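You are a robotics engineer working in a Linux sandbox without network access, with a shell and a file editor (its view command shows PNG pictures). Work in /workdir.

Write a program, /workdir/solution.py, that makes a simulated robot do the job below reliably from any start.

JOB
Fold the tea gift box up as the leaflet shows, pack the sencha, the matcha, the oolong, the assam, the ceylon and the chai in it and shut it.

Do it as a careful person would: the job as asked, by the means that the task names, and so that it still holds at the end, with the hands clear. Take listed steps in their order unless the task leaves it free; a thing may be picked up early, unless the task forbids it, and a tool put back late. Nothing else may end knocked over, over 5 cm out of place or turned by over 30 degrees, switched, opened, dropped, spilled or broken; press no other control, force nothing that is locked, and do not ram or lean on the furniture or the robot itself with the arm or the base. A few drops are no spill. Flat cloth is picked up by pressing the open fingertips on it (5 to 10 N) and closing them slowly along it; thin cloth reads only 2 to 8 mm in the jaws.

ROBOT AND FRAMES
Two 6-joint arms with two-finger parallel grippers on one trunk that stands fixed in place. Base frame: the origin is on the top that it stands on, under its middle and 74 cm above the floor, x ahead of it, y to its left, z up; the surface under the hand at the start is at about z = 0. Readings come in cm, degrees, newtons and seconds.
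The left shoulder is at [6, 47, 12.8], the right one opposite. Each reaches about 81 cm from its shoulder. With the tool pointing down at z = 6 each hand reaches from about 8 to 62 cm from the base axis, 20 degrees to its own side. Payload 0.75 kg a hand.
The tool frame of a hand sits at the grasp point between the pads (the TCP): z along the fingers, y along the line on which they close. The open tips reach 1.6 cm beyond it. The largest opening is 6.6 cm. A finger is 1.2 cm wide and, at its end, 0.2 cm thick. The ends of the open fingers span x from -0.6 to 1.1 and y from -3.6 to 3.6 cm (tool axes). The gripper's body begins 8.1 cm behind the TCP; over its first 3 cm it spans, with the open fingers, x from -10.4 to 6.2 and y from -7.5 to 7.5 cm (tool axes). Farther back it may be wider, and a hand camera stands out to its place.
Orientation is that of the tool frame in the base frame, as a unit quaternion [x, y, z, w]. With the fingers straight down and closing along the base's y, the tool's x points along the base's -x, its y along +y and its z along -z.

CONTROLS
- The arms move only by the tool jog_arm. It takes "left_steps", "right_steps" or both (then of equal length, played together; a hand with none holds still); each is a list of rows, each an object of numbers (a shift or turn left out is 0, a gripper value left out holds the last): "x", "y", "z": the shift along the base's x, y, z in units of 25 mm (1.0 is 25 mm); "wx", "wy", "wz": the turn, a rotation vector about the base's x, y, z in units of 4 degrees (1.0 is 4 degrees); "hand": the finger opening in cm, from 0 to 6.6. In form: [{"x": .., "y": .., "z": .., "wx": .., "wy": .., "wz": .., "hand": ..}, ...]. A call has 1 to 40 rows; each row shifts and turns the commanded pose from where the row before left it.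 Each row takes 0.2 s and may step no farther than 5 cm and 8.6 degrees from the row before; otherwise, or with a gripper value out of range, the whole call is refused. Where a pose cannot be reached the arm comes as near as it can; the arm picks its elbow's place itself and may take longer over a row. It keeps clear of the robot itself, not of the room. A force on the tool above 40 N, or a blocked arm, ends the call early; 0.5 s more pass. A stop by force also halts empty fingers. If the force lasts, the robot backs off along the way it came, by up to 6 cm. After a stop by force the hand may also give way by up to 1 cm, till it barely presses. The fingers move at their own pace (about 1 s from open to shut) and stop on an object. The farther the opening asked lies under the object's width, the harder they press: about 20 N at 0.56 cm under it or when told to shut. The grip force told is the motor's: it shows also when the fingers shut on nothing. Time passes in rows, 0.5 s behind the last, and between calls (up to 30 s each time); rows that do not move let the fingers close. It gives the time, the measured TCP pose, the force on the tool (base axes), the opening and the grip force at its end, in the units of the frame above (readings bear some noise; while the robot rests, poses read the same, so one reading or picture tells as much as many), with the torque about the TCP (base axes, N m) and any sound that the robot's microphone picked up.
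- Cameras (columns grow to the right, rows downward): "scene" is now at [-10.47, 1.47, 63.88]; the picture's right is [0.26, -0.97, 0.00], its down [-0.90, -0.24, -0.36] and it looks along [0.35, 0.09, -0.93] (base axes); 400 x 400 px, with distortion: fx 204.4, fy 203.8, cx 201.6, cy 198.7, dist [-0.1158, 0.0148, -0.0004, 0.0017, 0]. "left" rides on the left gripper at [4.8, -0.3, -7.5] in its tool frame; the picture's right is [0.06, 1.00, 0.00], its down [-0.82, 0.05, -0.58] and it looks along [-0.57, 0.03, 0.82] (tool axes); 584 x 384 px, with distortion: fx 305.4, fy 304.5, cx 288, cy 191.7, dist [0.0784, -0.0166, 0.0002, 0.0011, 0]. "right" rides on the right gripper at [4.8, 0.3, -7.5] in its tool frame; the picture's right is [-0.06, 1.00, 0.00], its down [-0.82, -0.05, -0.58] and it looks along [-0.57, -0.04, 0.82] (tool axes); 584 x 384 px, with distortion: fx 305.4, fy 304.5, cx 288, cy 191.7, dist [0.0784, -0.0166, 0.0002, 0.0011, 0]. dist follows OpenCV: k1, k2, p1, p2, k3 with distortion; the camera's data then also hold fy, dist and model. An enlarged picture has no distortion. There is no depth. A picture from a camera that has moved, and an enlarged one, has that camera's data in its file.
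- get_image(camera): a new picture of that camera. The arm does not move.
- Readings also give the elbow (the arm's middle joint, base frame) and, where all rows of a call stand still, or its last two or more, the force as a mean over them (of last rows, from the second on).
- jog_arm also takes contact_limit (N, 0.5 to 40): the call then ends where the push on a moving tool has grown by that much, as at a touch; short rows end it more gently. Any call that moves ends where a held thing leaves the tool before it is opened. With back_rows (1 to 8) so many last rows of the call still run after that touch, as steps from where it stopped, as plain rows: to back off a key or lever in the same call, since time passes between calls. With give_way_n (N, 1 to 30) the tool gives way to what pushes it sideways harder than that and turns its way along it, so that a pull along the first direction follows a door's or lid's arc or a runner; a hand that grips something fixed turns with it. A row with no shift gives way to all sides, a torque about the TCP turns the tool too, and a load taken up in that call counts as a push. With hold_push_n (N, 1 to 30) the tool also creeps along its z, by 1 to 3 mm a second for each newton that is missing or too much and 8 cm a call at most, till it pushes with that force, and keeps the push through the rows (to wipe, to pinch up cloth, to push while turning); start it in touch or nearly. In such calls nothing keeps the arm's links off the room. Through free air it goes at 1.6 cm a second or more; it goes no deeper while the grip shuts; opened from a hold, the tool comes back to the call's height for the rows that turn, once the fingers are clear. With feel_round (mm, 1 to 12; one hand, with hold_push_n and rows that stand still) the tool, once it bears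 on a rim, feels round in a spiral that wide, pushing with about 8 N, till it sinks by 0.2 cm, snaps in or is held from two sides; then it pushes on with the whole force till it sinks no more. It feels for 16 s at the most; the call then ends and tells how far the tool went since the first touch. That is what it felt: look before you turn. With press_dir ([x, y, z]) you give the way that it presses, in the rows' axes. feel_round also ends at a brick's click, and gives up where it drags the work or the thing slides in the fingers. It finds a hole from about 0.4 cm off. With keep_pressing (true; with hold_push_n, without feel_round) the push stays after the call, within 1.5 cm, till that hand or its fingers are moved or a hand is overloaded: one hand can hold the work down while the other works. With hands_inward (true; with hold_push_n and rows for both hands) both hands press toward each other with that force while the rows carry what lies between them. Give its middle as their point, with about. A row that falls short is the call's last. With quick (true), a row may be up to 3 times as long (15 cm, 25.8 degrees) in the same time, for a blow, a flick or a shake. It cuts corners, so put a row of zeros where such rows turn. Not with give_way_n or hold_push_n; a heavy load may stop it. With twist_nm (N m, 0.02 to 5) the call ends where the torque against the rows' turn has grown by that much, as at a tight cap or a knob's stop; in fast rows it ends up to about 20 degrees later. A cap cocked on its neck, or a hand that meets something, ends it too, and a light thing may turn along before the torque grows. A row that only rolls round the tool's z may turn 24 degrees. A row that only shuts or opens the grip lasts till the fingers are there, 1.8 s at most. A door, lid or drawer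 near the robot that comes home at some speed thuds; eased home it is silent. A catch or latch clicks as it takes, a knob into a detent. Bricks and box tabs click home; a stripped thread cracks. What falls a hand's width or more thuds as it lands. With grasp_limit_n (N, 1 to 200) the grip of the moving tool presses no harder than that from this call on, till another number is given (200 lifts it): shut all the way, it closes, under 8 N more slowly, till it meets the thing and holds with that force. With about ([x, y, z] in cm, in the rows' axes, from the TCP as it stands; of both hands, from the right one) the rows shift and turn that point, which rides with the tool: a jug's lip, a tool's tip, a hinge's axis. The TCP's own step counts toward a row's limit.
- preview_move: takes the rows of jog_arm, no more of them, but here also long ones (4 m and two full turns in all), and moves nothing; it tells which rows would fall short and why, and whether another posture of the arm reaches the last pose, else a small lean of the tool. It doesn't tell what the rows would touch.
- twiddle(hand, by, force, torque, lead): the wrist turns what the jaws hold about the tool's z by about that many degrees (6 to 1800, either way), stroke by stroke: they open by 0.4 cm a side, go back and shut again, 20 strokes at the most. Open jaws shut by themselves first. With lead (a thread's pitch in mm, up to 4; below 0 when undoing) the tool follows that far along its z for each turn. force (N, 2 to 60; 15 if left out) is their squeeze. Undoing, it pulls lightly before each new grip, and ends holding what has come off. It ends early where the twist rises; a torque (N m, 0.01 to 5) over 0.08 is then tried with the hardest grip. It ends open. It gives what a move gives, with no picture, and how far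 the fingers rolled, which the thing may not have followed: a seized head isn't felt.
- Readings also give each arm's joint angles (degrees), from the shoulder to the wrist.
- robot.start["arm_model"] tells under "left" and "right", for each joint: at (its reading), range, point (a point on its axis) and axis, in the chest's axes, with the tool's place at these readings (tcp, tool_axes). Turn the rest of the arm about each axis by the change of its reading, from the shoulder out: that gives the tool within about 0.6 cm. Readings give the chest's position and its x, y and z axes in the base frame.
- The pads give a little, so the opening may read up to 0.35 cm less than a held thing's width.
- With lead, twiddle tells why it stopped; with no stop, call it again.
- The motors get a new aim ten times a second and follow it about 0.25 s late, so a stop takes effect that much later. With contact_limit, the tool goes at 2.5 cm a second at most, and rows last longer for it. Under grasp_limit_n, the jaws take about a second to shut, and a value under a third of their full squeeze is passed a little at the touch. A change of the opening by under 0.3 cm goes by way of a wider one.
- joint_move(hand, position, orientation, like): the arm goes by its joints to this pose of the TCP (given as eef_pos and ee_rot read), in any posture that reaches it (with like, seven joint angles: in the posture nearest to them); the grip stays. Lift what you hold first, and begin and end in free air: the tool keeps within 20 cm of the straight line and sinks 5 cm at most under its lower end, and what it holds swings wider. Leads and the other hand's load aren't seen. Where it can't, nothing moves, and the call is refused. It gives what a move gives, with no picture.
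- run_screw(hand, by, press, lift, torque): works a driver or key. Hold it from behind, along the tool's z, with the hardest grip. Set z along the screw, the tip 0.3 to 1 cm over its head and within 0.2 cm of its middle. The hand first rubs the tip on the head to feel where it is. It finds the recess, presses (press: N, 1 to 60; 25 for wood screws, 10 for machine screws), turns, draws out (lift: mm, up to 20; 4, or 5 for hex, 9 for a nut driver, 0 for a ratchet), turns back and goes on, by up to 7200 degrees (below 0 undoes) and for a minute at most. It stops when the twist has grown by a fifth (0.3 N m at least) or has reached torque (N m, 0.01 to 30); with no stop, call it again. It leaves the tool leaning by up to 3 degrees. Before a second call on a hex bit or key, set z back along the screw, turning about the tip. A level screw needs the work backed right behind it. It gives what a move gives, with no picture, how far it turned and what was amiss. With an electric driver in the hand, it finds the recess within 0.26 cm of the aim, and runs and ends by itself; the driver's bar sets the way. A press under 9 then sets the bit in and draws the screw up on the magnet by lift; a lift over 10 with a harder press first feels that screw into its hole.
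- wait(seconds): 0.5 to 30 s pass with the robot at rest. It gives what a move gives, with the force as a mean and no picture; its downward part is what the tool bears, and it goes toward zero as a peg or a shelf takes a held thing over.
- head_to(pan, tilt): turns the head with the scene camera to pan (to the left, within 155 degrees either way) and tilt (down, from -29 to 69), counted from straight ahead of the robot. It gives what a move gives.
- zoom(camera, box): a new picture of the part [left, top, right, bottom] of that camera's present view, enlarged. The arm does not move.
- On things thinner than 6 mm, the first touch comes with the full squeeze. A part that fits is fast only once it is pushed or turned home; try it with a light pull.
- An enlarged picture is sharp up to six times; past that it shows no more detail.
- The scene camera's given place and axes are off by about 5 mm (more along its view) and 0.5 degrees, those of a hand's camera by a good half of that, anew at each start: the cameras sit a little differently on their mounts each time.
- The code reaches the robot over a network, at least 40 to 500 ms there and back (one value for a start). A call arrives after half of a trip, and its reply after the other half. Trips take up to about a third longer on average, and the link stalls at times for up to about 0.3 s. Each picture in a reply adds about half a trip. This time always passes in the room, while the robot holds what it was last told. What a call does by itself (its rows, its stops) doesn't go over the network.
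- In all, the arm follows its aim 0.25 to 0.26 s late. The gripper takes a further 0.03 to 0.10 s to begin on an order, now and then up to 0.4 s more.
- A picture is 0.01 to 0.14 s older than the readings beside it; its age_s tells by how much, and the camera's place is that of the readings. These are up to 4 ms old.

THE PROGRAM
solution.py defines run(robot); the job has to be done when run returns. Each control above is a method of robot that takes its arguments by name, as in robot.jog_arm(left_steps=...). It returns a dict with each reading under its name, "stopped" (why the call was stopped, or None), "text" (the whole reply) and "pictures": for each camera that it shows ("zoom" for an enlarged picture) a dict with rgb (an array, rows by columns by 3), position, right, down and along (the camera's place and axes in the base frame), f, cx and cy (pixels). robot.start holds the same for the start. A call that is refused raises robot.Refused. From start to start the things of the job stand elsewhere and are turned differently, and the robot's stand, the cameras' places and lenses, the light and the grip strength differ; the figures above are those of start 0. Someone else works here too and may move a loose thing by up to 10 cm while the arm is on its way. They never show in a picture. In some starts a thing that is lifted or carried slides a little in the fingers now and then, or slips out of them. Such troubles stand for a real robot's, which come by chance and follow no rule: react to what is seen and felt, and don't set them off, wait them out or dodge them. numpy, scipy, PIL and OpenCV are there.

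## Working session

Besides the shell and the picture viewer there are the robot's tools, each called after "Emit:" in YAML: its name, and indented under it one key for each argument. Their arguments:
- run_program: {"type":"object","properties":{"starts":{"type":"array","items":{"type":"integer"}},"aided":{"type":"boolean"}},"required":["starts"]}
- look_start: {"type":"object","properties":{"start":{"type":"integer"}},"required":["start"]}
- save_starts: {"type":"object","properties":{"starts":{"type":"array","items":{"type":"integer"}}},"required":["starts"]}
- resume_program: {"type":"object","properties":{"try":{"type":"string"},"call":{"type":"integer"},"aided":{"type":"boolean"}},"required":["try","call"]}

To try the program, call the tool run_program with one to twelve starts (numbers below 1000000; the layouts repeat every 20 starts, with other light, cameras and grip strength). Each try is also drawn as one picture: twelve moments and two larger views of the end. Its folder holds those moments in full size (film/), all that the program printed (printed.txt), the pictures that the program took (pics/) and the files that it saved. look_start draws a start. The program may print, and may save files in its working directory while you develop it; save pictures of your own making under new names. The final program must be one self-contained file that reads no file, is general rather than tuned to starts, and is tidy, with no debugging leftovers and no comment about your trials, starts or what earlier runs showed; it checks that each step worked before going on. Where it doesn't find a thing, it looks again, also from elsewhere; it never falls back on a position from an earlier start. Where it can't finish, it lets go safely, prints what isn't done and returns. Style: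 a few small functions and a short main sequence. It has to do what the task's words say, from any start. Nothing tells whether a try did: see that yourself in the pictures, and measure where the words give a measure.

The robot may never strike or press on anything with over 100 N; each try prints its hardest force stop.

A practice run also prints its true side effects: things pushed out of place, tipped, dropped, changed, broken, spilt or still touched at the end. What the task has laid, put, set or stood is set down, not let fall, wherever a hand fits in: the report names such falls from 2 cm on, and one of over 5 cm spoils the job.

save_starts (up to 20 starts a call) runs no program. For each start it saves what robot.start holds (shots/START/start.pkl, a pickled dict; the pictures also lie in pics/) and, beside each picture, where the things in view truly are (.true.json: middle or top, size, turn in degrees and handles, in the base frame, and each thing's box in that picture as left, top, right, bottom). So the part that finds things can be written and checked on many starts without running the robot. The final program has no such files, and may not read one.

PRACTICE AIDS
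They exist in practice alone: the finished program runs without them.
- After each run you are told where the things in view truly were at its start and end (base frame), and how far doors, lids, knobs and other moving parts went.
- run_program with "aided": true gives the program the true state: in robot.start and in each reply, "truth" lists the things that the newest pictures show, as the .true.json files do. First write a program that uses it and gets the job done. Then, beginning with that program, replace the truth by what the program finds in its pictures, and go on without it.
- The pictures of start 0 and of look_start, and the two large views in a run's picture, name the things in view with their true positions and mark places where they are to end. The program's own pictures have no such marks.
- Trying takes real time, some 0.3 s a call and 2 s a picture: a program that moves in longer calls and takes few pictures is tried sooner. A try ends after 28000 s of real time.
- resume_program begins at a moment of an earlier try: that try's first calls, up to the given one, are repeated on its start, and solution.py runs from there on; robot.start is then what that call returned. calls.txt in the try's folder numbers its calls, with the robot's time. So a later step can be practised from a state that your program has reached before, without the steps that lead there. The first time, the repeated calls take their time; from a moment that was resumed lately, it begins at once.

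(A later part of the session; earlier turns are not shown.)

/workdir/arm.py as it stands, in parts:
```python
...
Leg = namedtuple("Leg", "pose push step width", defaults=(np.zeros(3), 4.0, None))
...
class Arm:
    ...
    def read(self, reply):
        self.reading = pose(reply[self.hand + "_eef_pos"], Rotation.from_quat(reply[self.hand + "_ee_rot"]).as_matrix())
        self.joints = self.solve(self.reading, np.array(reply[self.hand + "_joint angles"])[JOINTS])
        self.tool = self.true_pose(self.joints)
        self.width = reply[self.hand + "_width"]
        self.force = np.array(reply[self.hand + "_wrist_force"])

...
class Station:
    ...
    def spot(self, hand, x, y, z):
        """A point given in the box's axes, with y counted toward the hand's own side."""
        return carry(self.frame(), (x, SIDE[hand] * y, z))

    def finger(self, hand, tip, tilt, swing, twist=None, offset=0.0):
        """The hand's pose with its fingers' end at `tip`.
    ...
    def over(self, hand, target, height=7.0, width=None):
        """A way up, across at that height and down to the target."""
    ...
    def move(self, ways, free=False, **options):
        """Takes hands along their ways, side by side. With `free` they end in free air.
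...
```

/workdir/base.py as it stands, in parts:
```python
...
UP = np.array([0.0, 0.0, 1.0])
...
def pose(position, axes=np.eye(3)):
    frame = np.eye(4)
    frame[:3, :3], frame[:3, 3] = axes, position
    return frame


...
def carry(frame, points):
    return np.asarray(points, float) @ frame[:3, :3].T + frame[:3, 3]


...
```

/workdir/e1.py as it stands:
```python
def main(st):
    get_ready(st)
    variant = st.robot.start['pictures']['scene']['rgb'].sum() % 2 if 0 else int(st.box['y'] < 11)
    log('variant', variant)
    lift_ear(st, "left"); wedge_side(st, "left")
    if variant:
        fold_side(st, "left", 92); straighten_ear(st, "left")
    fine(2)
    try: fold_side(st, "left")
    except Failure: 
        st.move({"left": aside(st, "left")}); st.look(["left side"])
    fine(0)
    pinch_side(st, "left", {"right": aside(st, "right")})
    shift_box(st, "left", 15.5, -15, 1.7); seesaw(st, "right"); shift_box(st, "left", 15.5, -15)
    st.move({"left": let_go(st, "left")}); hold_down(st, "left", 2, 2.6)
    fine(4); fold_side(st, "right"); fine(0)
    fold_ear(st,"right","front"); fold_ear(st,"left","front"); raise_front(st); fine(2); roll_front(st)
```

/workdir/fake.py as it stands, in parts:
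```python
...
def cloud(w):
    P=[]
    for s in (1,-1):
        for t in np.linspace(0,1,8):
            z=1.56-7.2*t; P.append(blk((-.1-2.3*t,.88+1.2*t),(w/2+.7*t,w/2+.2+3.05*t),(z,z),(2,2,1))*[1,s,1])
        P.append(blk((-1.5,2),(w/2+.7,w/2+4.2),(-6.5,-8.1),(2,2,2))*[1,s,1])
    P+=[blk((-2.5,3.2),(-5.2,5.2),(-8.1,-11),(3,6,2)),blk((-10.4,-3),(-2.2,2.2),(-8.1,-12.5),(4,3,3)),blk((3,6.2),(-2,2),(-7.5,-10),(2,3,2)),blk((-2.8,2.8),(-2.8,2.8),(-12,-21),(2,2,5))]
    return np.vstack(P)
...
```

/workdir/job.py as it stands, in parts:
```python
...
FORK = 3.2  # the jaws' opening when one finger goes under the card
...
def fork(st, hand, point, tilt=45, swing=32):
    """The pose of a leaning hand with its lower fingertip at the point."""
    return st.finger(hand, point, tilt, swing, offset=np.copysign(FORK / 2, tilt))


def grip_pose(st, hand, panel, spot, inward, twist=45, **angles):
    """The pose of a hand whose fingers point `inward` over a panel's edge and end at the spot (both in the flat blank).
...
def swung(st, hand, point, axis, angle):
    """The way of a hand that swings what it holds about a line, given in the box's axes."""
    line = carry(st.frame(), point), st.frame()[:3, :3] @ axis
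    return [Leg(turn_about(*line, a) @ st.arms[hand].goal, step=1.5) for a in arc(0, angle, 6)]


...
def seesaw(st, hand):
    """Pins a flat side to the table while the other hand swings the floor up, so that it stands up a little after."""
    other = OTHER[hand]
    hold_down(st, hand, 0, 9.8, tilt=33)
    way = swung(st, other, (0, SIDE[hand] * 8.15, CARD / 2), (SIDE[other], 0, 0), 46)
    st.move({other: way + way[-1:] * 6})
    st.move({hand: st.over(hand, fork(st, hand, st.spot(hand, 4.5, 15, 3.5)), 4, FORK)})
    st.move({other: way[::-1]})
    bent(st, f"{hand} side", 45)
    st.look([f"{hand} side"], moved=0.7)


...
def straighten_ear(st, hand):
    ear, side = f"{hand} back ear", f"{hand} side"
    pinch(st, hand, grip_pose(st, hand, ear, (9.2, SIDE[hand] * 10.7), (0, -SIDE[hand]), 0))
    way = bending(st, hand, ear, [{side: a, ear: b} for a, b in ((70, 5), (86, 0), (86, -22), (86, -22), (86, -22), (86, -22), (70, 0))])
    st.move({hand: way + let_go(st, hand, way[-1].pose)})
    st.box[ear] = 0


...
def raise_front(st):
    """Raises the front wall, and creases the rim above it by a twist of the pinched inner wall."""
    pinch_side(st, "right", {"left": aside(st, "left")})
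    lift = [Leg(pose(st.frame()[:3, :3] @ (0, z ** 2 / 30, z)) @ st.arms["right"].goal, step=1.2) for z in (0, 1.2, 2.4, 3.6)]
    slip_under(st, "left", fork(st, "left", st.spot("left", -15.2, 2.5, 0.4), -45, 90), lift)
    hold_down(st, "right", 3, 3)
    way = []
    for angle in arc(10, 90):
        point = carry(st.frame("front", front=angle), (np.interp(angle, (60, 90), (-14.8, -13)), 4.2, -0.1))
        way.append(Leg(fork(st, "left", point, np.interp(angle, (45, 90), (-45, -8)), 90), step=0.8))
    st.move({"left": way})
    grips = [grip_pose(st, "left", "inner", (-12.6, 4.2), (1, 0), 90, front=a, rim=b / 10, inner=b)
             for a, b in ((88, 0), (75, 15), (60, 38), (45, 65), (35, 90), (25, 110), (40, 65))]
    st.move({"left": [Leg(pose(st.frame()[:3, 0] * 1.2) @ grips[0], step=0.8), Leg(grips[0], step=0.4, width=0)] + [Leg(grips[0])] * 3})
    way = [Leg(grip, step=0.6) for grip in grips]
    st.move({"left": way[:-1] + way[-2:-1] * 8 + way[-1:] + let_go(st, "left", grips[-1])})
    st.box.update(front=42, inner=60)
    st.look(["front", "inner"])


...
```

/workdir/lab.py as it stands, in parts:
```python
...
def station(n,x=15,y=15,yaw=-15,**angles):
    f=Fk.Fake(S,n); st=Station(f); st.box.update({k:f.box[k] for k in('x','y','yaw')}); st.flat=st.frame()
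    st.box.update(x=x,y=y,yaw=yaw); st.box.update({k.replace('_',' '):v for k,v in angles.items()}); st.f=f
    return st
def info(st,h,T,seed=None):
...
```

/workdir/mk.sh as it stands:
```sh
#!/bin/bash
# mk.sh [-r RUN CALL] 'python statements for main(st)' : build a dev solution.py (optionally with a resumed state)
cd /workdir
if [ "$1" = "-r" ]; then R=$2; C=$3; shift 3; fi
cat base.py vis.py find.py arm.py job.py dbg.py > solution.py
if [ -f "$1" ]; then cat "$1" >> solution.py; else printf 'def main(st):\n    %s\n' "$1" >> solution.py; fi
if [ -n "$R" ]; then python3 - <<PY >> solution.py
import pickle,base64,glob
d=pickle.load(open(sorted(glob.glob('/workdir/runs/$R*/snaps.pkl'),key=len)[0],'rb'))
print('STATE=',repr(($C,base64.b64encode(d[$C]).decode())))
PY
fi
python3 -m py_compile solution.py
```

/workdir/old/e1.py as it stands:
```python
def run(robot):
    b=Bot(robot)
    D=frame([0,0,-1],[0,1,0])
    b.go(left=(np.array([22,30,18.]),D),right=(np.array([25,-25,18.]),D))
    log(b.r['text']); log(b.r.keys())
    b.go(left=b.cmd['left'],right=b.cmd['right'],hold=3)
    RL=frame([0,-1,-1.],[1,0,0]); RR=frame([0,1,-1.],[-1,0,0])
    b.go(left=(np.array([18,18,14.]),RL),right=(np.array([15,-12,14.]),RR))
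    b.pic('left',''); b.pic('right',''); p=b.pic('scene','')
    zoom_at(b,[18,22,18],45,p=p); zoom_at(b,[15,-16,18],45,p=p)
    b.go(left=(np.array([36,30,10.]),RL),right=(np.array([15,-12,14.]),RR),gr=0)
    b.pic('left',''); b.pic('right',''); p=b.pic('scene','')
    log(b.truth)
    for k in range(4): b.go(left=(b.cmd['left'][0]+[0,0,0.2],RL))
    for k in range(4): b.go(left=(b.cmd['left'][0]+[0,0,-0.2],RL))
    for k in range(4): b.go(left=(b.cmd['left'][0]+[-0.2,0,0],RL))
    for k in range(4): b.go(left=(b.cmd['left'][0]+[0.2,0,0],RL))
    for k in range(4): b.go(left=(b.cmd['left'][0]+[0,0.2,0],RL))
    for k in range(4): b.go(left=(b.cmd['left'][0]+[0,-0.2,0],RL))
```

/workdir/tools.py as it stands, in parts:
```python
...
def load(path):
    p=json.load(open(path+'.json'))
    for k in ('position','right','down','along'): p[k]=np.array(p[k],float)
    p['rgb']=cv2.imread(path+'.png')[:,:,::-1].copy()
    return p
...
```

```bash
cd /workdir && cat dbg.py fake.py lab.py
```

```text
def draw(view,state,shift=np.eye(4),col=(255,0,0),im=None,k=1):
    if im is None: im=cv2.resize((255*(view.rgb/255.)**.7).astype(np.uint8),None,fx=k,fy=k,interpolation=cv2.INTER_CUBIC)
    place=shift@view.place
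    at,n=edge_pixels(view,state,place,*visible_edges(state,place[:3,3]))
    for p in at: cv2.circle(im,tuple(np.rint((p+.5)*k-.5).astype(int)),1 if k>1 else 0,col,-1)
    return im
def true_state(truth,state=None):
    s=dict(state or {n:0. for n in NAMES[1:]})
    M={'front wall':'front','wall top':'rim','inner wall':'inner','back wall':'back','lid flap':'flap','left lid wing':'left wing','right lid wing':'right wing'}
    for t in truth or []:
        if t['name']=='tea gift box': s.update(x=t['centre'][0],y=t['centre'][1],yaw=t['yaw']+90)
        elif 'now' in t: n=t['name'][13:]; s[M.get(n,n)]=t['now']
    return s
import pickle
np.set_printoptions(precision=2,suppress=True,linewidth=200)
def fm(v,n=2): return ','.join(f'{x:.{n}f}' for x in v)
def log(*a):
    with open('log.txt','a') as f: print(*a,file=f)
SHORT={'left side':'LS','right side':'RS','left front ear':'LFE','right front ear':'RFE','left back ear':'LBE','right back ear':'RBE','left wing':'LW','right wing':'RW'}
def brief(s,old=None): return ' '.join(f'{SHORT.get(k,k)}={v:.1f}' if k in('x','y') else f'{SHORT.get(k,k)}={v:.0f}' for k,v in s.items() if abs(v-(old or {}).get(k,0))>(.12 if k in('x','y') else 1.4 if k!='yaw' else .6))
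class Spy:
    """wraps robot: counts calls, keeps truth"""
    def __init__(s,robot): s.robot=robot; s.start=robot.start; s.n=0; s.Refused=robot.Refused; s.true=true_state(robot.start.get('truth')); s.last=robot.start; s.seen={}; s.told={}; s.views=[]; s.things={}
    def __getattr__(s,name):
        def call(**kw):
            s.n+=1; r=getattr(s.robot,name)(**kw); s.last=r
            s.true=true_state(r.get('truth'),s.true); s.seen={k:v for k,v in true_state(r.get('truth'),{'_':0}).items() if k!='_'}
            s.things.update({t['name']:t for t in r.get('truth') or []})
            extra=[l for l in r['text'].split('\n') if l and not l.startswith(('time_s','left','right','chest','head','stopped','stops so','taken')) and 'times; it has' not in l]
            if 'short' in r['text'] or 'near' in r['text']: log('  TEXT',[l for l in r['text'].split('\n') if 'short' in l or 'near' in l],[k for k in r if not k.startswith(('left','right','chest'))])
            if r.get('stopped'): log('  STOP',r['stopped'][:150])
            if extra and name not in('zoom',): log('  ',str(extra)[:200])
            return r
        return call
    def news(s):
        t=brief(s.seen,s.told); 
        for k in s.seen:
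            if brief({k:s.seen[k]},s.told): s.told[k]=s.seen[k]
        return t
def trace(st,label='',hands=('left','right')):
    F=np.linalg.inv(st.frame()) if 'x' in st.box else np.eye(4); out=[]
    for h in hands:
        a=st.arms[h]; out.append(f"{h[0]} {fm(carry(F,a.tip()),1)} e {fm(F[:3,:3]@(a.tip()-carry(a.goal,TIP)),1)} F {fm(F[:3,:3]@a.force,0)}"+(f" w{a.width:.1f}" if .05<a.width<6.5 else ''))
    log(f"#{st.robot.n} {st.robot.last.get('time_s',0):.0f}s {label}",' | '.join(out),'|',st.robot.news())
SNAPS={}
def snap(st):
    SNAPS[st.robot.n]=pickle.dumps(({k:v for k,v in st.__dict__.items() if k not in('robot','arms','overview') and not callable(v)},{h:a.__dict__ for h,a in st.arms.items()},st.robot.true,{k:v for k,v in st.overview.__dict__.items() if k in('place','lens','dist')}))
TRUST=True
FINE=0
PEEK=None
def fine(n,p=None):
    global FINE,PEEK; FINE=n; PEEK=p
def peek(st,p):
    if isinstance(p,str): return st.hand_view(p)
    st.scene_view(carry(st.frame(),np.array(p[:3])+p[3]*np.array([[1,1,0],[-1,-1,0],[1,-1,0],[-1,1,0]])))
def begin(robot):
    robot=Spy(robot)
    if STATE is None:
        st=Station(robot)
    else:
        import base64
        d,arms,true,ov=pickle.loads(base64.b64decode(STATE[1])); robot.n=STATE[0]; robot.true=true
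        st=Station.__new__(Station); st.__dict__.update(d); st.robot=robot; st.arms={}
        st.overview=View.__new__(View); st.overview.__dict__.update(ov,light=np.zeros((400,400)))
        for h,a in arms.items(): st.arms[h]=Arm.__new__(Arm); st.arms[h].__dict__.update(a)
    mv,cal,look,sv,hv=st.move,st.calibrate,st.look,st.scene_view,st.hand_view
    def move(ways,*a,**k):
        if FINE and len(ways)==1 and len(list(ways.values())[0])>1 and 'FAKE' not in globals():
            (h,way),=ways.items(); groups=[]
            for leg in way:
                if groups and leg is groups[-1][-1]: groups[-1].append(leg)
                else: groups.append([leg])
            groups=[sum(groups[i:i+FINE],[]) for i in range(0,len(groups),FINE)]
            for g in groups:
                try: r=mv({h:g},*a,**(k if g is groups[-1] else {x:v for x,v in k.items() if x!='free'}))
                finally:
                    if PEEK: peek(st,PEEK)
                    trace(st,'.',[h]); snap(st)
                if r: break
            return r
        try: return mv(ways,*a,**k)
        finally: trace(st,'',list(ways)); snap(st)
    def calibrate(h):
        r=cal(h); log(f'#{robot.n} cal {h}',r[0],'shift',fm(r[1],1),'stray',fm(r[2],1)); snap(st); return r
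    def truth():
        t=dict(robot.true)
        if hasattr(st,'offset'):
            for k,d in st.offset.items(): t[k]+=d
        return t
    def keep(v,kind):
        if robot.true.get('x') and not hasattr(st,'offset') and not np.allclose(st.scene_shift,np.eye(4)): st.offset={k:st.box[k]-robot.true[k] for k in('x','y','yaw')}
        robot.views.append(dict(n=robot.n,kind=kind,rgb=v.rgb,place=v.place,lens=v.lens,dist=v.dist,box=dict(st.box),true=truth(),seen=list(robot.seen),things=dict(robot.things),tools={h:(a.tool,a.width) for h,a in st.arms.items()})); return v
    def look2(*a,**k):
        r=look(*a,**k); t=truth()
        if 'x' in t:
            log(f'#{robot.n} look',r,robot.news(),'| off',brief({k:st.box[k]-t[k] for k in robot.seen}),'| unseen',brief({k:st.box[k] for k in (a[0] if a else ()) if k not in robot.seen}))
            if TRUST: st.box.update({k:t[k] for k in robot.seen})
        else: log(f'#{robot.n} look',r,brief(st.box))
        snap(st); return r
    st.move,st.calibrate,st.look=move,calibrate,look2
    st.scene_view=lambda p:keep(sv(p),'scene'); st.hand_view=lambda h:keep(hv(h),h)
    return st
def run(robot):
    st=begin(robot)
    try: main(st)
    except Failure as e: log('FAILURE',e)
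    finally: pickle.dump(SNAPS,open('snaps.pkl','wb')); pickle.dump(st.robot.views,open('views.pkl','wb'))
STATE=None
"""kinematic stand-in for the robot with clearance checks: fake.py START... (uses solution.py)"""
import pickle,numpy as np,sys,os,json,inspect
from scipy.spatial.transform import Rotation
from scipy.spatial import cKDTree
class Refused(Exception): pass
def blk(x,y,z,n=(3,3,3)): return np.stack(np.meshgrid(*[np.linspace(*r,k) for r,k in zip((x,y,z),n)]),-1).reshape(-1,3)
def cloud(w):
    P=[]
    for s in (1,-1):
        for t in np.linspace(0,1,8):
            z=1.56-7.2*t; P.append(blk((-.1-2.3*t,.88+1.2*t),(w/2+.7*t,w/2+.2+3.05*t),(z,z),(2,2,1))*[1,s,1])
        P.append(blk((-1.5,2),(w/2+.7,w/2+4.2),(-6.5,-8.1),(2,2,2))*[1,s,1])
    P+=[blk((-2.5,3.2),(-5.2,5.2),(-8.1,-11),(3,6,2)),blk((-10.4,-3),(-2.2,2.2),(-8.1,-12.5),(4,3,3)),blk((3,6.2),(-2,2),(-7.5,-10),(2,3,2)),blk((-2.8,2.8),(-2.8,2.8),(-12,-21),(2,2,5))]
    return np.vstack(P)
class Fake:
    Refused=Refused
    def __init__(s,S,n=1):
        s.S=S; s.start=pickle.load(open(f'/workdir/shots/{n}/start.pkl','rb')); T=json.load(open(f'/workdir/shots/{n}/pics/000_scene.true.json'))['things']
        s.box=S.true_state(T); s.tins={t['name']:np.array(t['centre']) for t in T if t['name'] in('sencha','matcha','oolong','assam','ceylon','chai')}
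        s.F0=np.linalg.inv(S.panel_frames(s.box)['floor'])
        s.r=dict(s.start); s.arms={h:S.Arm(h,s.start) for h in S.SIDE}; s.t=0; s.trail=[]; s.warn={}; s.all={}
    def note(s,k,v,lim):
        if v<lim: s.warn[k]=min(v,s.warn.get(k,1e9))
    def set(s,h,T):
        a=s.arms[h]; q=a.solve(T,a.joints); A=a.chain(q)[0]; e=s.S.between(A,T)
        s.note(h+' UNREACHED',-np.abs(e).max(),-.1); s.note(h+' jump',-np.abs(q-a.joints).max(),-22)
        s.note(h+' q5',q[4],18); s.note(h+' limit',np.minimum(q-a.range[:,0],a.range[:,1]-q).min(),8)
        a.aim=T; a.joints=q; s.r[h+'_eef_pos']=list(A[:3,3]); s.r[h+'_ee_rot']=list(Rotation.from_matrix(A[:3,:3]).as_quat()); s.r[h+'_joint angles']=list(np.insert(q,2,0))
    def check(s,goals):
        C={}
        for h in s.arms:
            T=goals[h]; w=s.r[h+'_width']; L=cloud(w); C[h]=P=s.S.carry(T,L)
            s.note(h+' table',P[(L[:,2]<-1)&(P[:,0]>-3),2].min(initial=9),.6)
            for k,c in s.tins.items():
                if s.t>60 and c[1]>0: c=np.array([c[0],max(c[1],29.5-.25*c[0])])
                s.note(h+' '+k,np.maximum(np.linalg.norm(P[:,:2]-c[:2],axis=1)-1.9,P[:,2]-1.9).min(),.2)
            B=s.S.carry(s.F0,P); m=(np.abs(B[:,1])<21)&(B[:,2]<27); s.note(h+' leaflet',((26.5-B[m,0])*.81+B[m,2]*.59).min(initial=9),1.5)
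            t=np.clip(P[:,2]/60,0,1); s.note(h+' pole',(np.hypot(P[:,0]+14*t,P[:,1])-np.where(P[:,2]<3,4.5,2.5)).min(),3.5)
        s.note('hands',cKDTree(C['left']).query(C['right'])[0].min(),2.)
    def reply(s):
        s.r['time_s']=round(s.t,1)
        if s.warn:
            fr=[f for f in inspect.stack() if f.filename.endswith('solution.py') and f.function not in('move','call','<lambda>','settle')]
            key='<'.join(f'{f.function}:{f.lineno}' for f in fr[:2] if f.function not in('main','run'))
            print(' ',key,' '.join(f'{k} {v:.1f};' for k,v in s.warn.items())); s.warn={}
        return dict(s.r)
    def jog_arm(s,left_steps=None,right_steps=None,**k):
        n=len(left_steps or right_steps); assert n<=40
        for i in range(n):
            for h,rows in (('left',left_steps),('right',right_steps)):
                if not rows: continue
                row=rows[i]; assert len(rows)==n
                v=np.array([row.get(k,0) for k in ('x','y','z','wx','wy','wz')])*[2.5,2.5,2.5,4,4,4]
                assert np.linalg.norm(v[:3])<=5 and np.linalg.norm(v[3:])<=8.6
                a=s.arms[h]; s.set(h,s.S.nudge(v,a.aim[:3,3])@a.aim)
                if 'hand' in row: s.r[h+'_width']=row['hand']
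            s.check({h:a.aim for h,a in s.arms.items()})
        s.t+=.2*n+.8
        return s.reply()
    def joint_move(s,hand,position,orientation,**k):
        s.arms[hand].joints=s.arms[hand].solve(s.S.pose(position,Rotation.from_quat(orientation).as_matrix()),s.arms[hand].joints)
        s.set(hand,s.S.pose(position,Rotation.from_quat(orientation).as_matrix())); s.t+=2; return s.reply()
    def zoom(s,**k): s.t+=1.2; return s.reply()|{'pictures':{'zoom':s.start['pictures']['scene']}}
    def get_image(s,**k): s.t+=1.2; return s.reply()
    def __getattr__(s,n): return lambda **k: s.reply()
if __name__=='__main__':
    sys.path.insert(0,'/workdir'); import solution as S
    os.makedirs('/tmp/f',exist_ok=True); os.chdir('/tmp/f')
    S.fit_box=lambda view,state,loose,spread=None,pivot=None:(state,np.eye(4),(200,200),np.eye(6+len(loose))*1e-3)
    S.STIFFNESS=S.STIFFNESS*1e4; S.LAG=S.LAG*0; init=S.Arm.__init__
    def init2(a,*x): init(a,*x); a.sag=a.sag*0
    S.Arm.__init__=init2; S.STATE=None; S.FAKE=True
    for n in sys.argv[1:] or [1]:
        open('log.txt','w'); print('start',n); f=Fake(S,int(n)); S.find_blank=lambda v:{k:f.box[k] for k in('x','y','yaw')}; S.fake=f; S.run(f); print('time %.0f'%f.t, [l for l in open('log.txt') if 'FAIL' in l])
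"""offline pose lab: from lab import *; st=station(1)"""
import sys,os; sys.path.insert(0,'/workdir'); os.makedirs('/tmp/f',exist_ok=True)
import solution as S, fake as Fk
from solution import *
os.chdir('/tmp/f')
def station(n,x=15,y=15,yaw=-15,**angles):
    f=Fk.Fake(S,n); st=Station(f); st.box.update({k:f.box[k] for k in('x','y','yaw')}); st.flat=st.frame()
    st.box.update(x=x,y=y,yaw=yaw); st.box.update({k.replace('_',' '):v for k,v in angles.items()}); st.f=f
    return st
def info(st,h,T,seed=None):
    a=st.arms[h]; q=a.joints if seed is None else seed
    if seed is None:
        v=T[:2,3]-a.points[0][:2]; az=np.degrees(np.arctan2(v[1],v[0])); best=None
        for q6 in(-120,0,120):
            q=a.solve(T,np.array([-a.side*az,0,100,0,80,q6])); e=np.abs(between(a.chain(q)[0],T)).max()+abs(q[3])/1e3
            if best is None or e<best[0]: best=(e,q)
        q=best[1]
    q=a.solve(T,q); e=np.abs(between(a.chain(q)[0],T)).max()
    P=carry(T,Fk.cloud(2)); t=np.clip(P[:,2]/60,0,1); pole=(np.hypot(P[:,0]+14*t,P[:,1])-np.where(P[:,2]<3,4.5,2.5)).min()
    B=carry(np.linalg.inv(st.flat),P); m=(np.abs(B[:,1])<21)&(B[:,2]<27); leaf=((26.5-B[m,0])*.81+B[m,2]*.59).min(initial=99)
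    return f"q {fm(q,0)} err {e:.1f} pole {pole:.1f} leaf {leaf:.1f} tcp {fm(T[:3,3],1)}"
```

```bash
cd /workdir && ls pics start0 start0/pics shots/4 shots/4/pics runs | head -120; python3 - <<'E'
import json
d=json.load(open('/workdir/shots/4/pics/000_scene.true.json'))
for t in d['things']: print(t)
print([k for k in d])
E
```

```text
pics:

runs:
002_start0
003_start0
004_start1
005_start1
006_start1
006_start10
006_start18
006_start5
007_start1
008_start10
008_start26
009_start1
010_start1
011_start1
012_start1
013_start1
014_start1
015_start1
016_start1
017_start1
018_start1
019_start1
020_start1
021_start1
022_start1
023_start1
024_start1
025_start1
026_start1
027_start1
028_start1
029_start1
030_start1
031_start1
032_start1
033_start1
034_start1
035_start1
036_start1
037_start1
038_start1
039_start1
039_start17
039_start4
040_start1
040_start17
040_start4
041_start1
042_start1
043_start1
044_start1
044_start17
044_start4
045_start1
045_start17
045_start4
046_start15
046_start4

shots/4:
pics
start.pkl

shots/4/pics:
000_left.json
000_left.png
000_left.true.json
000_right.json
000_right.png
000_right.true.json
000_scene.json
000_scene.png
000_scene.true.json

start0:
pics

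start0/pics:
000_left.json
000_left.png
000_right.json
000_right.png
000_scene.json
000_scene.png
{'name': 'tea gift box', 'centre': [17.0, 12.6, 0.2], 'size': [16.3, 13.3, 0.3], 'yaw': -99.0, 'tilt': 0, 'foot_top_z': [0.0, 0.3], 'box': [171, 191, 234, 247]}
{'name': 'sencha', 'centre': [3.3, 30.6, 1.0], 'size': [3.8, 3.8, 1.9], 'yaw': -120.0, 'tilt': 0, 'foot_top_z': [0.0, 1.9], 'box': [127, 227, 140, 239]}
{'name': 'tea gift box inside', 'top': [17.2, 12.6, 0.3], 'size': [13.6, 9.6], 'yaw': -99.0}
{'name': 'matcha', 'centre': [4.3, -11.2, 1.0], 'size': [3.8, 3.8, 1.9], 'yaw': -93.0, 'tilt': 0, 'foot_top_z': [0.0, 1.9], 'box': [257, 275, 272, 290]}
{'name': 'oolong', 'centre': [14.0, 30.2, 1.0], 'size': [3.8, 3.8, 1.9], 'yaw': -107.0, 'tilt': 0, 'foot_top_z': [0.0, 1.9], 'box': [144, 199, 156, 211]}
{'name': 'assam', 'centre': [11.0, -11.3, 1.0], 'size': [3.8, 3.8, 1.9], 'yaw': -81.0, 'tilt': 0, 'foot_top_z': [0.0, 1.9], 'box': [263, 253, 277, 268]}
{'name': 'ceylon', 'centre': [22.3, 29.3, 1.0], 'size': [3.8, 3.8, 1.9], 'yaw': -107.0, 'tilt': 0, 'foot_top_z': [0.0, 1.9], 'box': [159, 181, 170, 192]}
{'name': 'chai', 'centre': [19.3, -9.5, 1.0], 'size': [3.8, 3.8, 1.9], 'yaw': -67.0, 'tilt': 0, 'foot_top_z': [0.0, 1.9], 'box': [264, 228, 278, 240]}
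{'name': 'orange t-shirt', 'centre': [41.0, 52.3, 2.2], 'corners': [[31.5, 52.0, 1.7], [44.1, 41.7, 1.0], [52.7, 57.9, 0.5], [39.2, 63.3, 1.5]], 'top_z': 6.5, 'own_corners': [[38.7, 57.3, 0.3], [41.6, 51.9, 0.2], [34.8, 49.1, 0.1], [52.5, 56.7, 0.2]], 'lies_open': 0.22, 'neck': [44.5, 47.8, 0.2], 'box': [110, 112, 162, 152]}
{'name': 'tea gift box left lid wing', 'centre': [35.9, 19.1, 0.2], 'handles': [[37.1, 20.1, 0.2]], 'moves': 'turns', 'axis': [0.99, -0.16, 0.0], 'pivot': [35.4, 17.4, 0.2], 'now': 0.0, 'shut_open': [90.0, 0.0], 'box': [198, 159, 215, 181]}
{'name': 'tea gift box left back ear', 'centre': [27.4, 21.5, 0.2], 'handles': [[29.2, 20.3, 0.2]], 'moves': 'turns', 'axis': [-0.16, -0.99, 0.0], 'pivot': [24.9, 22.0, 0.2], 'now': 0.0, 'shut_open': [90.0, 0.0], 'box': [183, 178, 199, 191]}
{'name': 'tea gift box left side', 'centre': [18.7, 22.9, 0.2], 'moves': 'turns', 'axis': [0.99, -0.16, 0.0], 'pivot': [18.3, 20.7, 0.2], 'now': -0.0, 'shut_open': [90.0, 0.0], 'box': [160, 186, 192, 220]}
{'name': 'box leaflet', 'centre': [52.7, 6.8, 13.4], 'size': [42.0, 19.3, 26.5], 'yaw': -99.0, 'tilt': 1, 'foot_top_z': [0.0, 26.8], 'box': [192, 61, 340, 188]}
{'name': 'tea gift box lid', 'centre': [34.1, 9.8, 0.2], 'moves': 'turns', 'axis': [-0.16, -0.99, 0.0], 'pivot': [28.0, 10.8, 0.2], 'now': 0.0, 'shut_open': [90.0, 0.0], 'box': [201, 160, 254, 202]}
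{'name': 'tea gift box back wall', 'centre': [25.8, 11.2, 0.2], 'moves': 'turns', 'axis': [-0.16, -0.99, 0.0], 'pivot': [23.6, 11.6, 0.2], 'now': 0.0, 'shut_open': [90.0, 0.0], 'box': [193, 182, 240, 212]}
{'name': 'tea gift box lid flap', 'centre': [42.0, 8.6, 0.2], 'handles': [[43.0, 8.4, 0.2]], 'moves': 'turns', 'axis': [-0.16, -0.99, 0.0], 'pivot': [40.2, 8.9, 0.2], 'now': -0.1, 'shut_open': [90.0, 0.0], 'box': [219, 156, 254, 177]}
['time_s', 'things']
```

```bash
cd /workdir && timeout 500 python3 fake.py 4 15
```

```text
start 4
  fold_side:723 left ceylon -0.0;
  fold_over:678<fold_side:726 hands 2.0;
  fold_over:680<fold_side:726 hands 2.0;
  seesaw:712 hands 0.6;
  pinch:613<fold_ear:746 right pole 3.5;
  raise_front:768 hands 0.4;
time 223 []
start 15
  straighten_ear:734 left jump -26.9;
  fold_over:678<fold_side:726 hands 2.0;
  fold_over:680<fold_side:726 hands 2.0;
  seesaw:712 hands 0.6;
  pinch:613<fold_ear:746 right pole 2.2;
  pinch:614<fold_ear:746 right pole 2.8;
  fold_ear:748 right pole 2.8;
  raise_front:768 hands 0.4;
time 246 []
```

```bash
cd /workdir && sed -i 's/hold_down(st, hand, 0, 9.8, tilt=33)/hold_down(st, hand, 0, 9.8, tilt=41)/; s/    hold_down(st, "right", 3, 3)/    hold_down(st, "right", 8.5, 4)/' job.py && sed -i 's/for a, b in ((70, 5), (86, 0), (86, -22)/for a, b in ((70, 5), (86, 0), (86, -22)/' job.py && ./mk.sh e1.py && timeout 500 python3 fake.py 4 15
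```

```text
start 4
  fold_side:723 left ceylon -0.0;
  fold_over:678<fold_side:726 hands 2.0;
  fold_over:680<fold_side:726 hands 2.0;
  seesaw:712 hands 1.2;
  pinch:613<fold_ear:746 right pole 3.5;
time 223 []
start 15
  straighten_ear:734 left jump -26.9;
  fold_over:678<fold_side:726 hands 2.0;
  fold_over:680<fold_side:726 hands 2.0;
  seesaw:712 hands 1.2;
  pinch:613<fold_ear:746 right pole 2.2;
  pinch:614<fold_ear:746 right pole 2.8;
  fold_ear:748 right pole 2.8;
time 246 []
```

```bash
cd /workdir && python3 - <<'E'
from lab import *
from scipy.spatial import cKDTree
st=station(4,x=15,y=15.5,yaw=-15,left_side=91)
g=grip_pose(st,'left','left side',(0,10.5),(0,-1))
st.arms['left'].goal=g
way=swung(st,'left',(0,-8.15,.15),(1,0,0),46)
for tilt,swing,twist in ((41,35,-12),(33,35,-12),(35,15,-12),(35,0,0),(35,15,30),(40,20,20)):
    down=st.finger('right',st.spot('right',0,9.8,.3),tilt,swing,twist)
    L=Fk.cloud(0); A=carry(way[-1].pose,L); B=carry(down,L)
    d,i=cKDTree(A).query(B); j=d.argmin(); print(tilt,swing,twist,d.min(),L[i[j]],L[j],info(st,'right',down))
print(info(st,'left',way[-1].pose))
E
```

```text
41 35 -12 4.335658846468701 [-2.5 -5.2 -8.1] [  3.2   5.2 -11. ] q 74,28,105,63,26,55 err 0.0 pole 7.0 leaf 15.4 tcp 13.1,4.9,1.3
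33 35 -12 2.7648950782321093 [-2.5 -5.2 -8.1] [  3.2   5.2 -11. ] q 76,28,99,38,30,78 err 0.0 pole 7.3 leaf 16.6 tcp 13.1,5.1,1.4
35 15 -12 3.7634644995723656 [ 0.35 -5.2  -8.1 ] [  3.2   5.2 -11. ] q 80,25,105,21,16,94 err 0.0 pole 6.2 leaf 18.5 tcp 12.8,5.0,1.5
35 0 0 4.485120835709651 [-2.5 -5.2 -8.1] [ -2.5   5.2 -11. ] q 85,25,105,-21,16,118 err 0.0 pole 4.2 leaf 20.3 tcp 12.6,5.1,1.6
35 15 30 3.741631129055954 [-2.5 -5.2 -8.1] [ -2.5   5.2 -11. ] q 80,26,104,20,16,45 err 0.0 pole 5.7 leaf 20.2 tcp 12.8,5.2,1.6
40 20 20 4.7674490858433405 [-2.5 -5.2 -8.1] [ -2.5   5.2 -11. ] q 78,25,108,54,13,24 err 0.0 pole 6.4 leaf 17.9 tcp 12.9,5.1,1.5
q 83,23,86,-18,115,67 err 0.0 pole 12.0 leaf 26.2 tcp 15.5,15.7,14.5
```

```bash
cd /workdir && python3 - <<'E'
s=open('job.py').read()
s=s.replace("""    st.move({hand: st.over(hand, fork(st, hand, st.spot(hand, 4.5, 15, 3.5)), 4, FORK)})
""","""    st.move({hand: [Leg(pose(UP * 1.2) @ st.arms[hand].goal), Leg(fork(st, hand, st.spot(hand, 4.5, 15, 3.5)), width=FORK)]})
""").replace("tilt=41","tilt=37")
open('job.py','w').write(s)
E
./mk.sh e1.py && timeout 500 python3 fake.py 4 | head
```

```text
start 4
  fold_side:723 left ceylon -0.0;
  fold_over:678<fold_side:726 hands 2.0;
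  fold_over:680<fold_side:726 hands 2.0;
  pinch:613<fold_ear:746 right pole 3.5;
time 223 []
```

Emit:
run_program:
  starts: [4,15]
  aided: true

```text
start 4: the program ran to its end; ended at 56 s after 31 calls; force stops 2, the hardest at 82 N; side effects: none; picture: runs/047_start4/film.png
truly, at the start (base frame, cm): tea gift box middle [17.0, 12.6, 0.2], turned -99.0 degrees; sencha middle [3.3, 30.6, 1.0], turned -120.0 degrees; tea gift box inside top [17.2, 12.6, 0.3], turned -99.0 degrees; matcha middle [4.3, -11.2, 1.0], turned -93.0 degrees; oolong middle [14.0, 30.2, 1.0], turned -107.0 degrees; assam middle [11.0, -11.3, 1.0], turned -81.0 degrees; ceylon middle [22.3, 29.3, 1.0], turned -107.0 degrees; chai middle [19.3, -9.5, 1.0], turned -67.0 degrees; orange t-shirt middle [41.0, 52.3, 2.2], its own corners (two of the hem, then the upper outer ends) [[38.7, 57.3, 0.3], [41.6, 51.9, 0.2], [34.8, 49.1, 0.1], [52.5, 56.7, 0.2]], the middle of its top edge [44.5, 47.8, 0.2], 22% lying open; tea gift box left lid wing middle [35.9, 19.1, 0.2], turned to 0.0 degrees (shut 90.0, open 0.0); tea gift box left back ear middle [27.4, 21.5, 0.2], turned to 0.0 degrees (shut 90.0, open 0.0); tea gift box left side middle [18.7, 22.9, 0.2], turned to -0.0 degrees (shut 90.0, open 0.0); box leaflet middle [52.7, 6.8, 13.4], turned -99.0 degrees; tea gift box lid middle [34.1, 9.8, 0.2], turned to 0.0 degrees (shut 90.0, open 0.0); tea gift box back wall middle [25.8, 11.2, 0.2], turned to 0.0 degrees (shut 90.0, open 0.0); tea gift box lid flap middle [42.0, 8.6, 0.2], turned to -0.1 degrees (shut 90.0, open 0.0)
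truly, at the end (base frame, cm): tea gift box middle [16.3, 12.3, 0.2], turned -96.0 degrees; sencha middle [3.3, 30.6, 1.0], turned -120.0 degrees; tea gift box inside top [16.5, 12.3, 0.3], turned -96.0 degrees; matcha middle [4.3, -11.2, 1.0], turned -93.0 degrees; oolong middle [14.0, 30.2, 1.0], turned -107.0 degrees; assam middle [11.0, -11.3, 1.0], turned -81.0 degrees; ceylon middle [22.3, 28.9, 1.0], turned -106.0 degrees; chai middle [19.3, -9.5, 1.0], turned -67.0 degrees; tea gift box left side middle [17.4, 22.5, 0.9], turned to 18.2 degrees (shut 90.0, open 0.0); tea gift box left back ear middle [26.1, 21.4, 1.5], turned to 14.5 degrees (shut 90.0, open 0.0); tea gift box left front ear middle [8.3, 23.4, 0.9], turned to -0.0 degrees (shut 90.0, open 0.0); tea gift box right side middle [15.3, 1.9, 0.2], turned to 0.3 degrees (shut 90.0, open 0.0); tea gift box right back ear middle [24.1, 1.0, 0.2], turned to 0.2 degrees (shut 90.0, open 0.0); tea gift box right front ear middle [6.2, 2.9, 0.2], turned to -0.0 degrees (shut 90.0, open 0.0); tea gift box left lid wing middle [34.8, 19.8, 0.2], turned to -0.0 degrees (shut 90.0, open 0.0); tea gift box back wall middle [25.2, 11.4, 0.2], turned to 0.1 degrees (shut 90.0, open 0.0)
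truly, parts that move: tea gift box left lid wing turns from 90 (shut) to 0 (open) degrees: 0 at the start, 0 to 0 on the way, -0 at the end; tea gift box left back ear turns from 90 (shut) to 0 (open) degrees: 0 at the start, 0 to 36.4 on the way, 14.5 at the end; tea gift box left side turns from 90 (shut) to 0 (open) degrees: -0 at the start, -0 to 41.1 on the way, 18.2 at the end; tea gift box lid turns from 90 (shut) to 0 (open) degrees: 0 at the start, -0.3 to 0 on the way, -0.3 at the end; tea gift box back wall turns from 90 (shut) to 0 (open) degrees: 0 at the start, 0 to 0.3 on the way, 0.1 at the end; tea gift box lid flap turns from 90 (shut) to 0 (open) degrees: -0.1 at the start, -0.1 to -0.1 on the way, -0.1 at the end; tea gift box right side turns from 90 (shut) to 0 (open) degrees: -0 at the start, -0 to 0.3 on the way, 0.3 at the end; tea gift box right front ear turns from 90 (shut) to 0 (open) degrees: -0 at the start, -0 to -0 on the way, -0 at the end

start 15: the program ran to its end; ended at 243 s after 103 calls; force stops 1, the hardest at 50 N; side effects: tea box front is still touched; tea box inner is still touched; tea box back is still touched; picture: runs/047_start15/film.png
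truly, at the start (base frame, cm): tea gift box middle [16.7, 6.9, 0.2], turned -81.0 degrees; sencha middle [6.7, 29.8, 1.0], turned -87.0 degrees; tea gift box inside top [16.9, 7.0, 0.3], turned -81.0 degrees; matcha middle [3.1, -14.5, 1.0], turned -75.0 degrees; oolong middle [12.9, 30.8, 1.0], turned -99.0 degrees; assam middle [14.2, -16.1, 1.0], turned -87.0 degrees; ceylon middle [23.2, 27.3, 1.0], turned -66.0 degrees; chai middle [23.3, -11.9, 1.0], turned -90.0 degrees; tea gift box left lid wing middle [32.6, 19.0, 0.2], turned to 0.0 degrees (shut 90.0, open 0.0); orange t-shirt middle [41.0, 52.3, 2.2], its own corners (two of the hem, then the upper outer ends) [[38.7, 57.3, 0.3], [41.6, 51.9, 0.2], [34.8, 49.1, 0.1], [52.5, 56.7, 0.2]], the middle of its top edge [44.5, 47.8, 0.2], 22% lying open; tea gift box left back ear middle [23.8, 18.6, 0.2], turned to 0.0 degrees (shut 90.0, open 0.0); box leaflet middle [52.5, 12.7, 13.4], turned -81.0 degrees; tea gift box lid middle [33.9, 9.7, 0.2], turned to 0.0 degrees (shut 90.0, open 0.0); tea gift box lid flap middle [41.7, 11.0, 0.2], turned to -0.1 degrees (shut 90.0, open 0.0); tea gift box left side middle [15.1, 17.2, 0.2], turned to -0.0 degrees (shut 90.0, open 0.0); tea gift box back wall middle [25.6, 8.4, 0.2], turned to 0.0 degrees (shut 90.0, open 0.0)
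truly, at the end (base frame, cm): tea gift box middle [13.8, 16.4, 0.2], turned -105.0 degrees; sencha middle [7.2, 30.5, 1.0], turned -88.0 degrees; tea gift box inside top [13.9, 16.4, 0.3], turned -105.0 degrees; matcha middle [3.1, -14.5, 1.0], turned -75.0 degrees; assam middle [14.2, -16.1, 1.0], turned -87.0 degrees; ceylon middle [23.2, 27.3, 1.0], turned -66.0 degrees; chai middle [23.3, -11.9, 1.0], turned -90.0 degrees; tea gift box right back ear middle [20.0, 5.4, 2.3], turned to -10.8 degrees (shut 90.0, open 0.0); tea gift box left front ear middle [9.2, 23.5, 2.8], turned to 91.0 degrees (shut 90.0, open 0.0); tea gift box wall top middle [7.4, 18.1, 5.0], turned to 6.7 degrees (shut 90.0, open 0.0); tea gift box inner wall middle [9.6, 17.5, 5.0], turned to 92.5 degrees (shut 90.0, open 0.0); tea gift box front wall middle [7.4, 18.1, 2.4], turned to 90.7 degrees (shut 90.0, open 0.0); tea gift box back wall middle [22.4, 14.1, 0.2], turned to 0.0 degrees (shut 90.0, open 0.0); tea gift box left side middle [16.0, 24.6, 2.4], turned to 81.0 degrees (shut 90.0, open 0.0); tea gift box right lid wing middle [28.4, 2.8, 0.2], turned to 1.3 degrees (shut 90.0, open 0.0); tea gift box lid middle [30.5, 11.9, 0.2], turned to 0.3 degrees (shut 90.0, open 0.0)
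truly, parts that move: tea gift box left lid wing turns from 90 (shut) to 0 (open) degrees: 0 at the start, 0 to 0.3 on the way, 0.3 at the end; tea gift box left back ear turns from 90 (shut) to 0 (open) degrees: 0 at the start, -32.2 to 35.8 on the way, -29.9 at the end; tea gift box lid turns from 90 (shut) to 0 (open) degrees: 0 at the start, -0.2 to 2.5 on the way, 0.3 at the end; tea gift box lid flap turns from 90 (shut) to 0 (open) degrees: -0.1 at the start, -0.1 to 0.2 on the way, 0.2 at the end; tea gift box left side turns from 90 (shut) to 0 (open) degrees: -0 at the start, -0 to 149.1 on the way, 81 at the end; tea gift box back wall turns from 90 (shut) to 0 (open) degrees: 0 at the start, -3.3 to 14.2 on the way, 0 at the end; tea gift box right side turns from 90 (shut) to 0 (open) degrees: -0 at the start, -0 to 143.7 on the way, 79.2 at the end; tea gift box right front ear turns from 90 (shut) to 0 (open) degrees: -0 at the start, -17.3 to 115.4 on the way, 77.2 at the end
```

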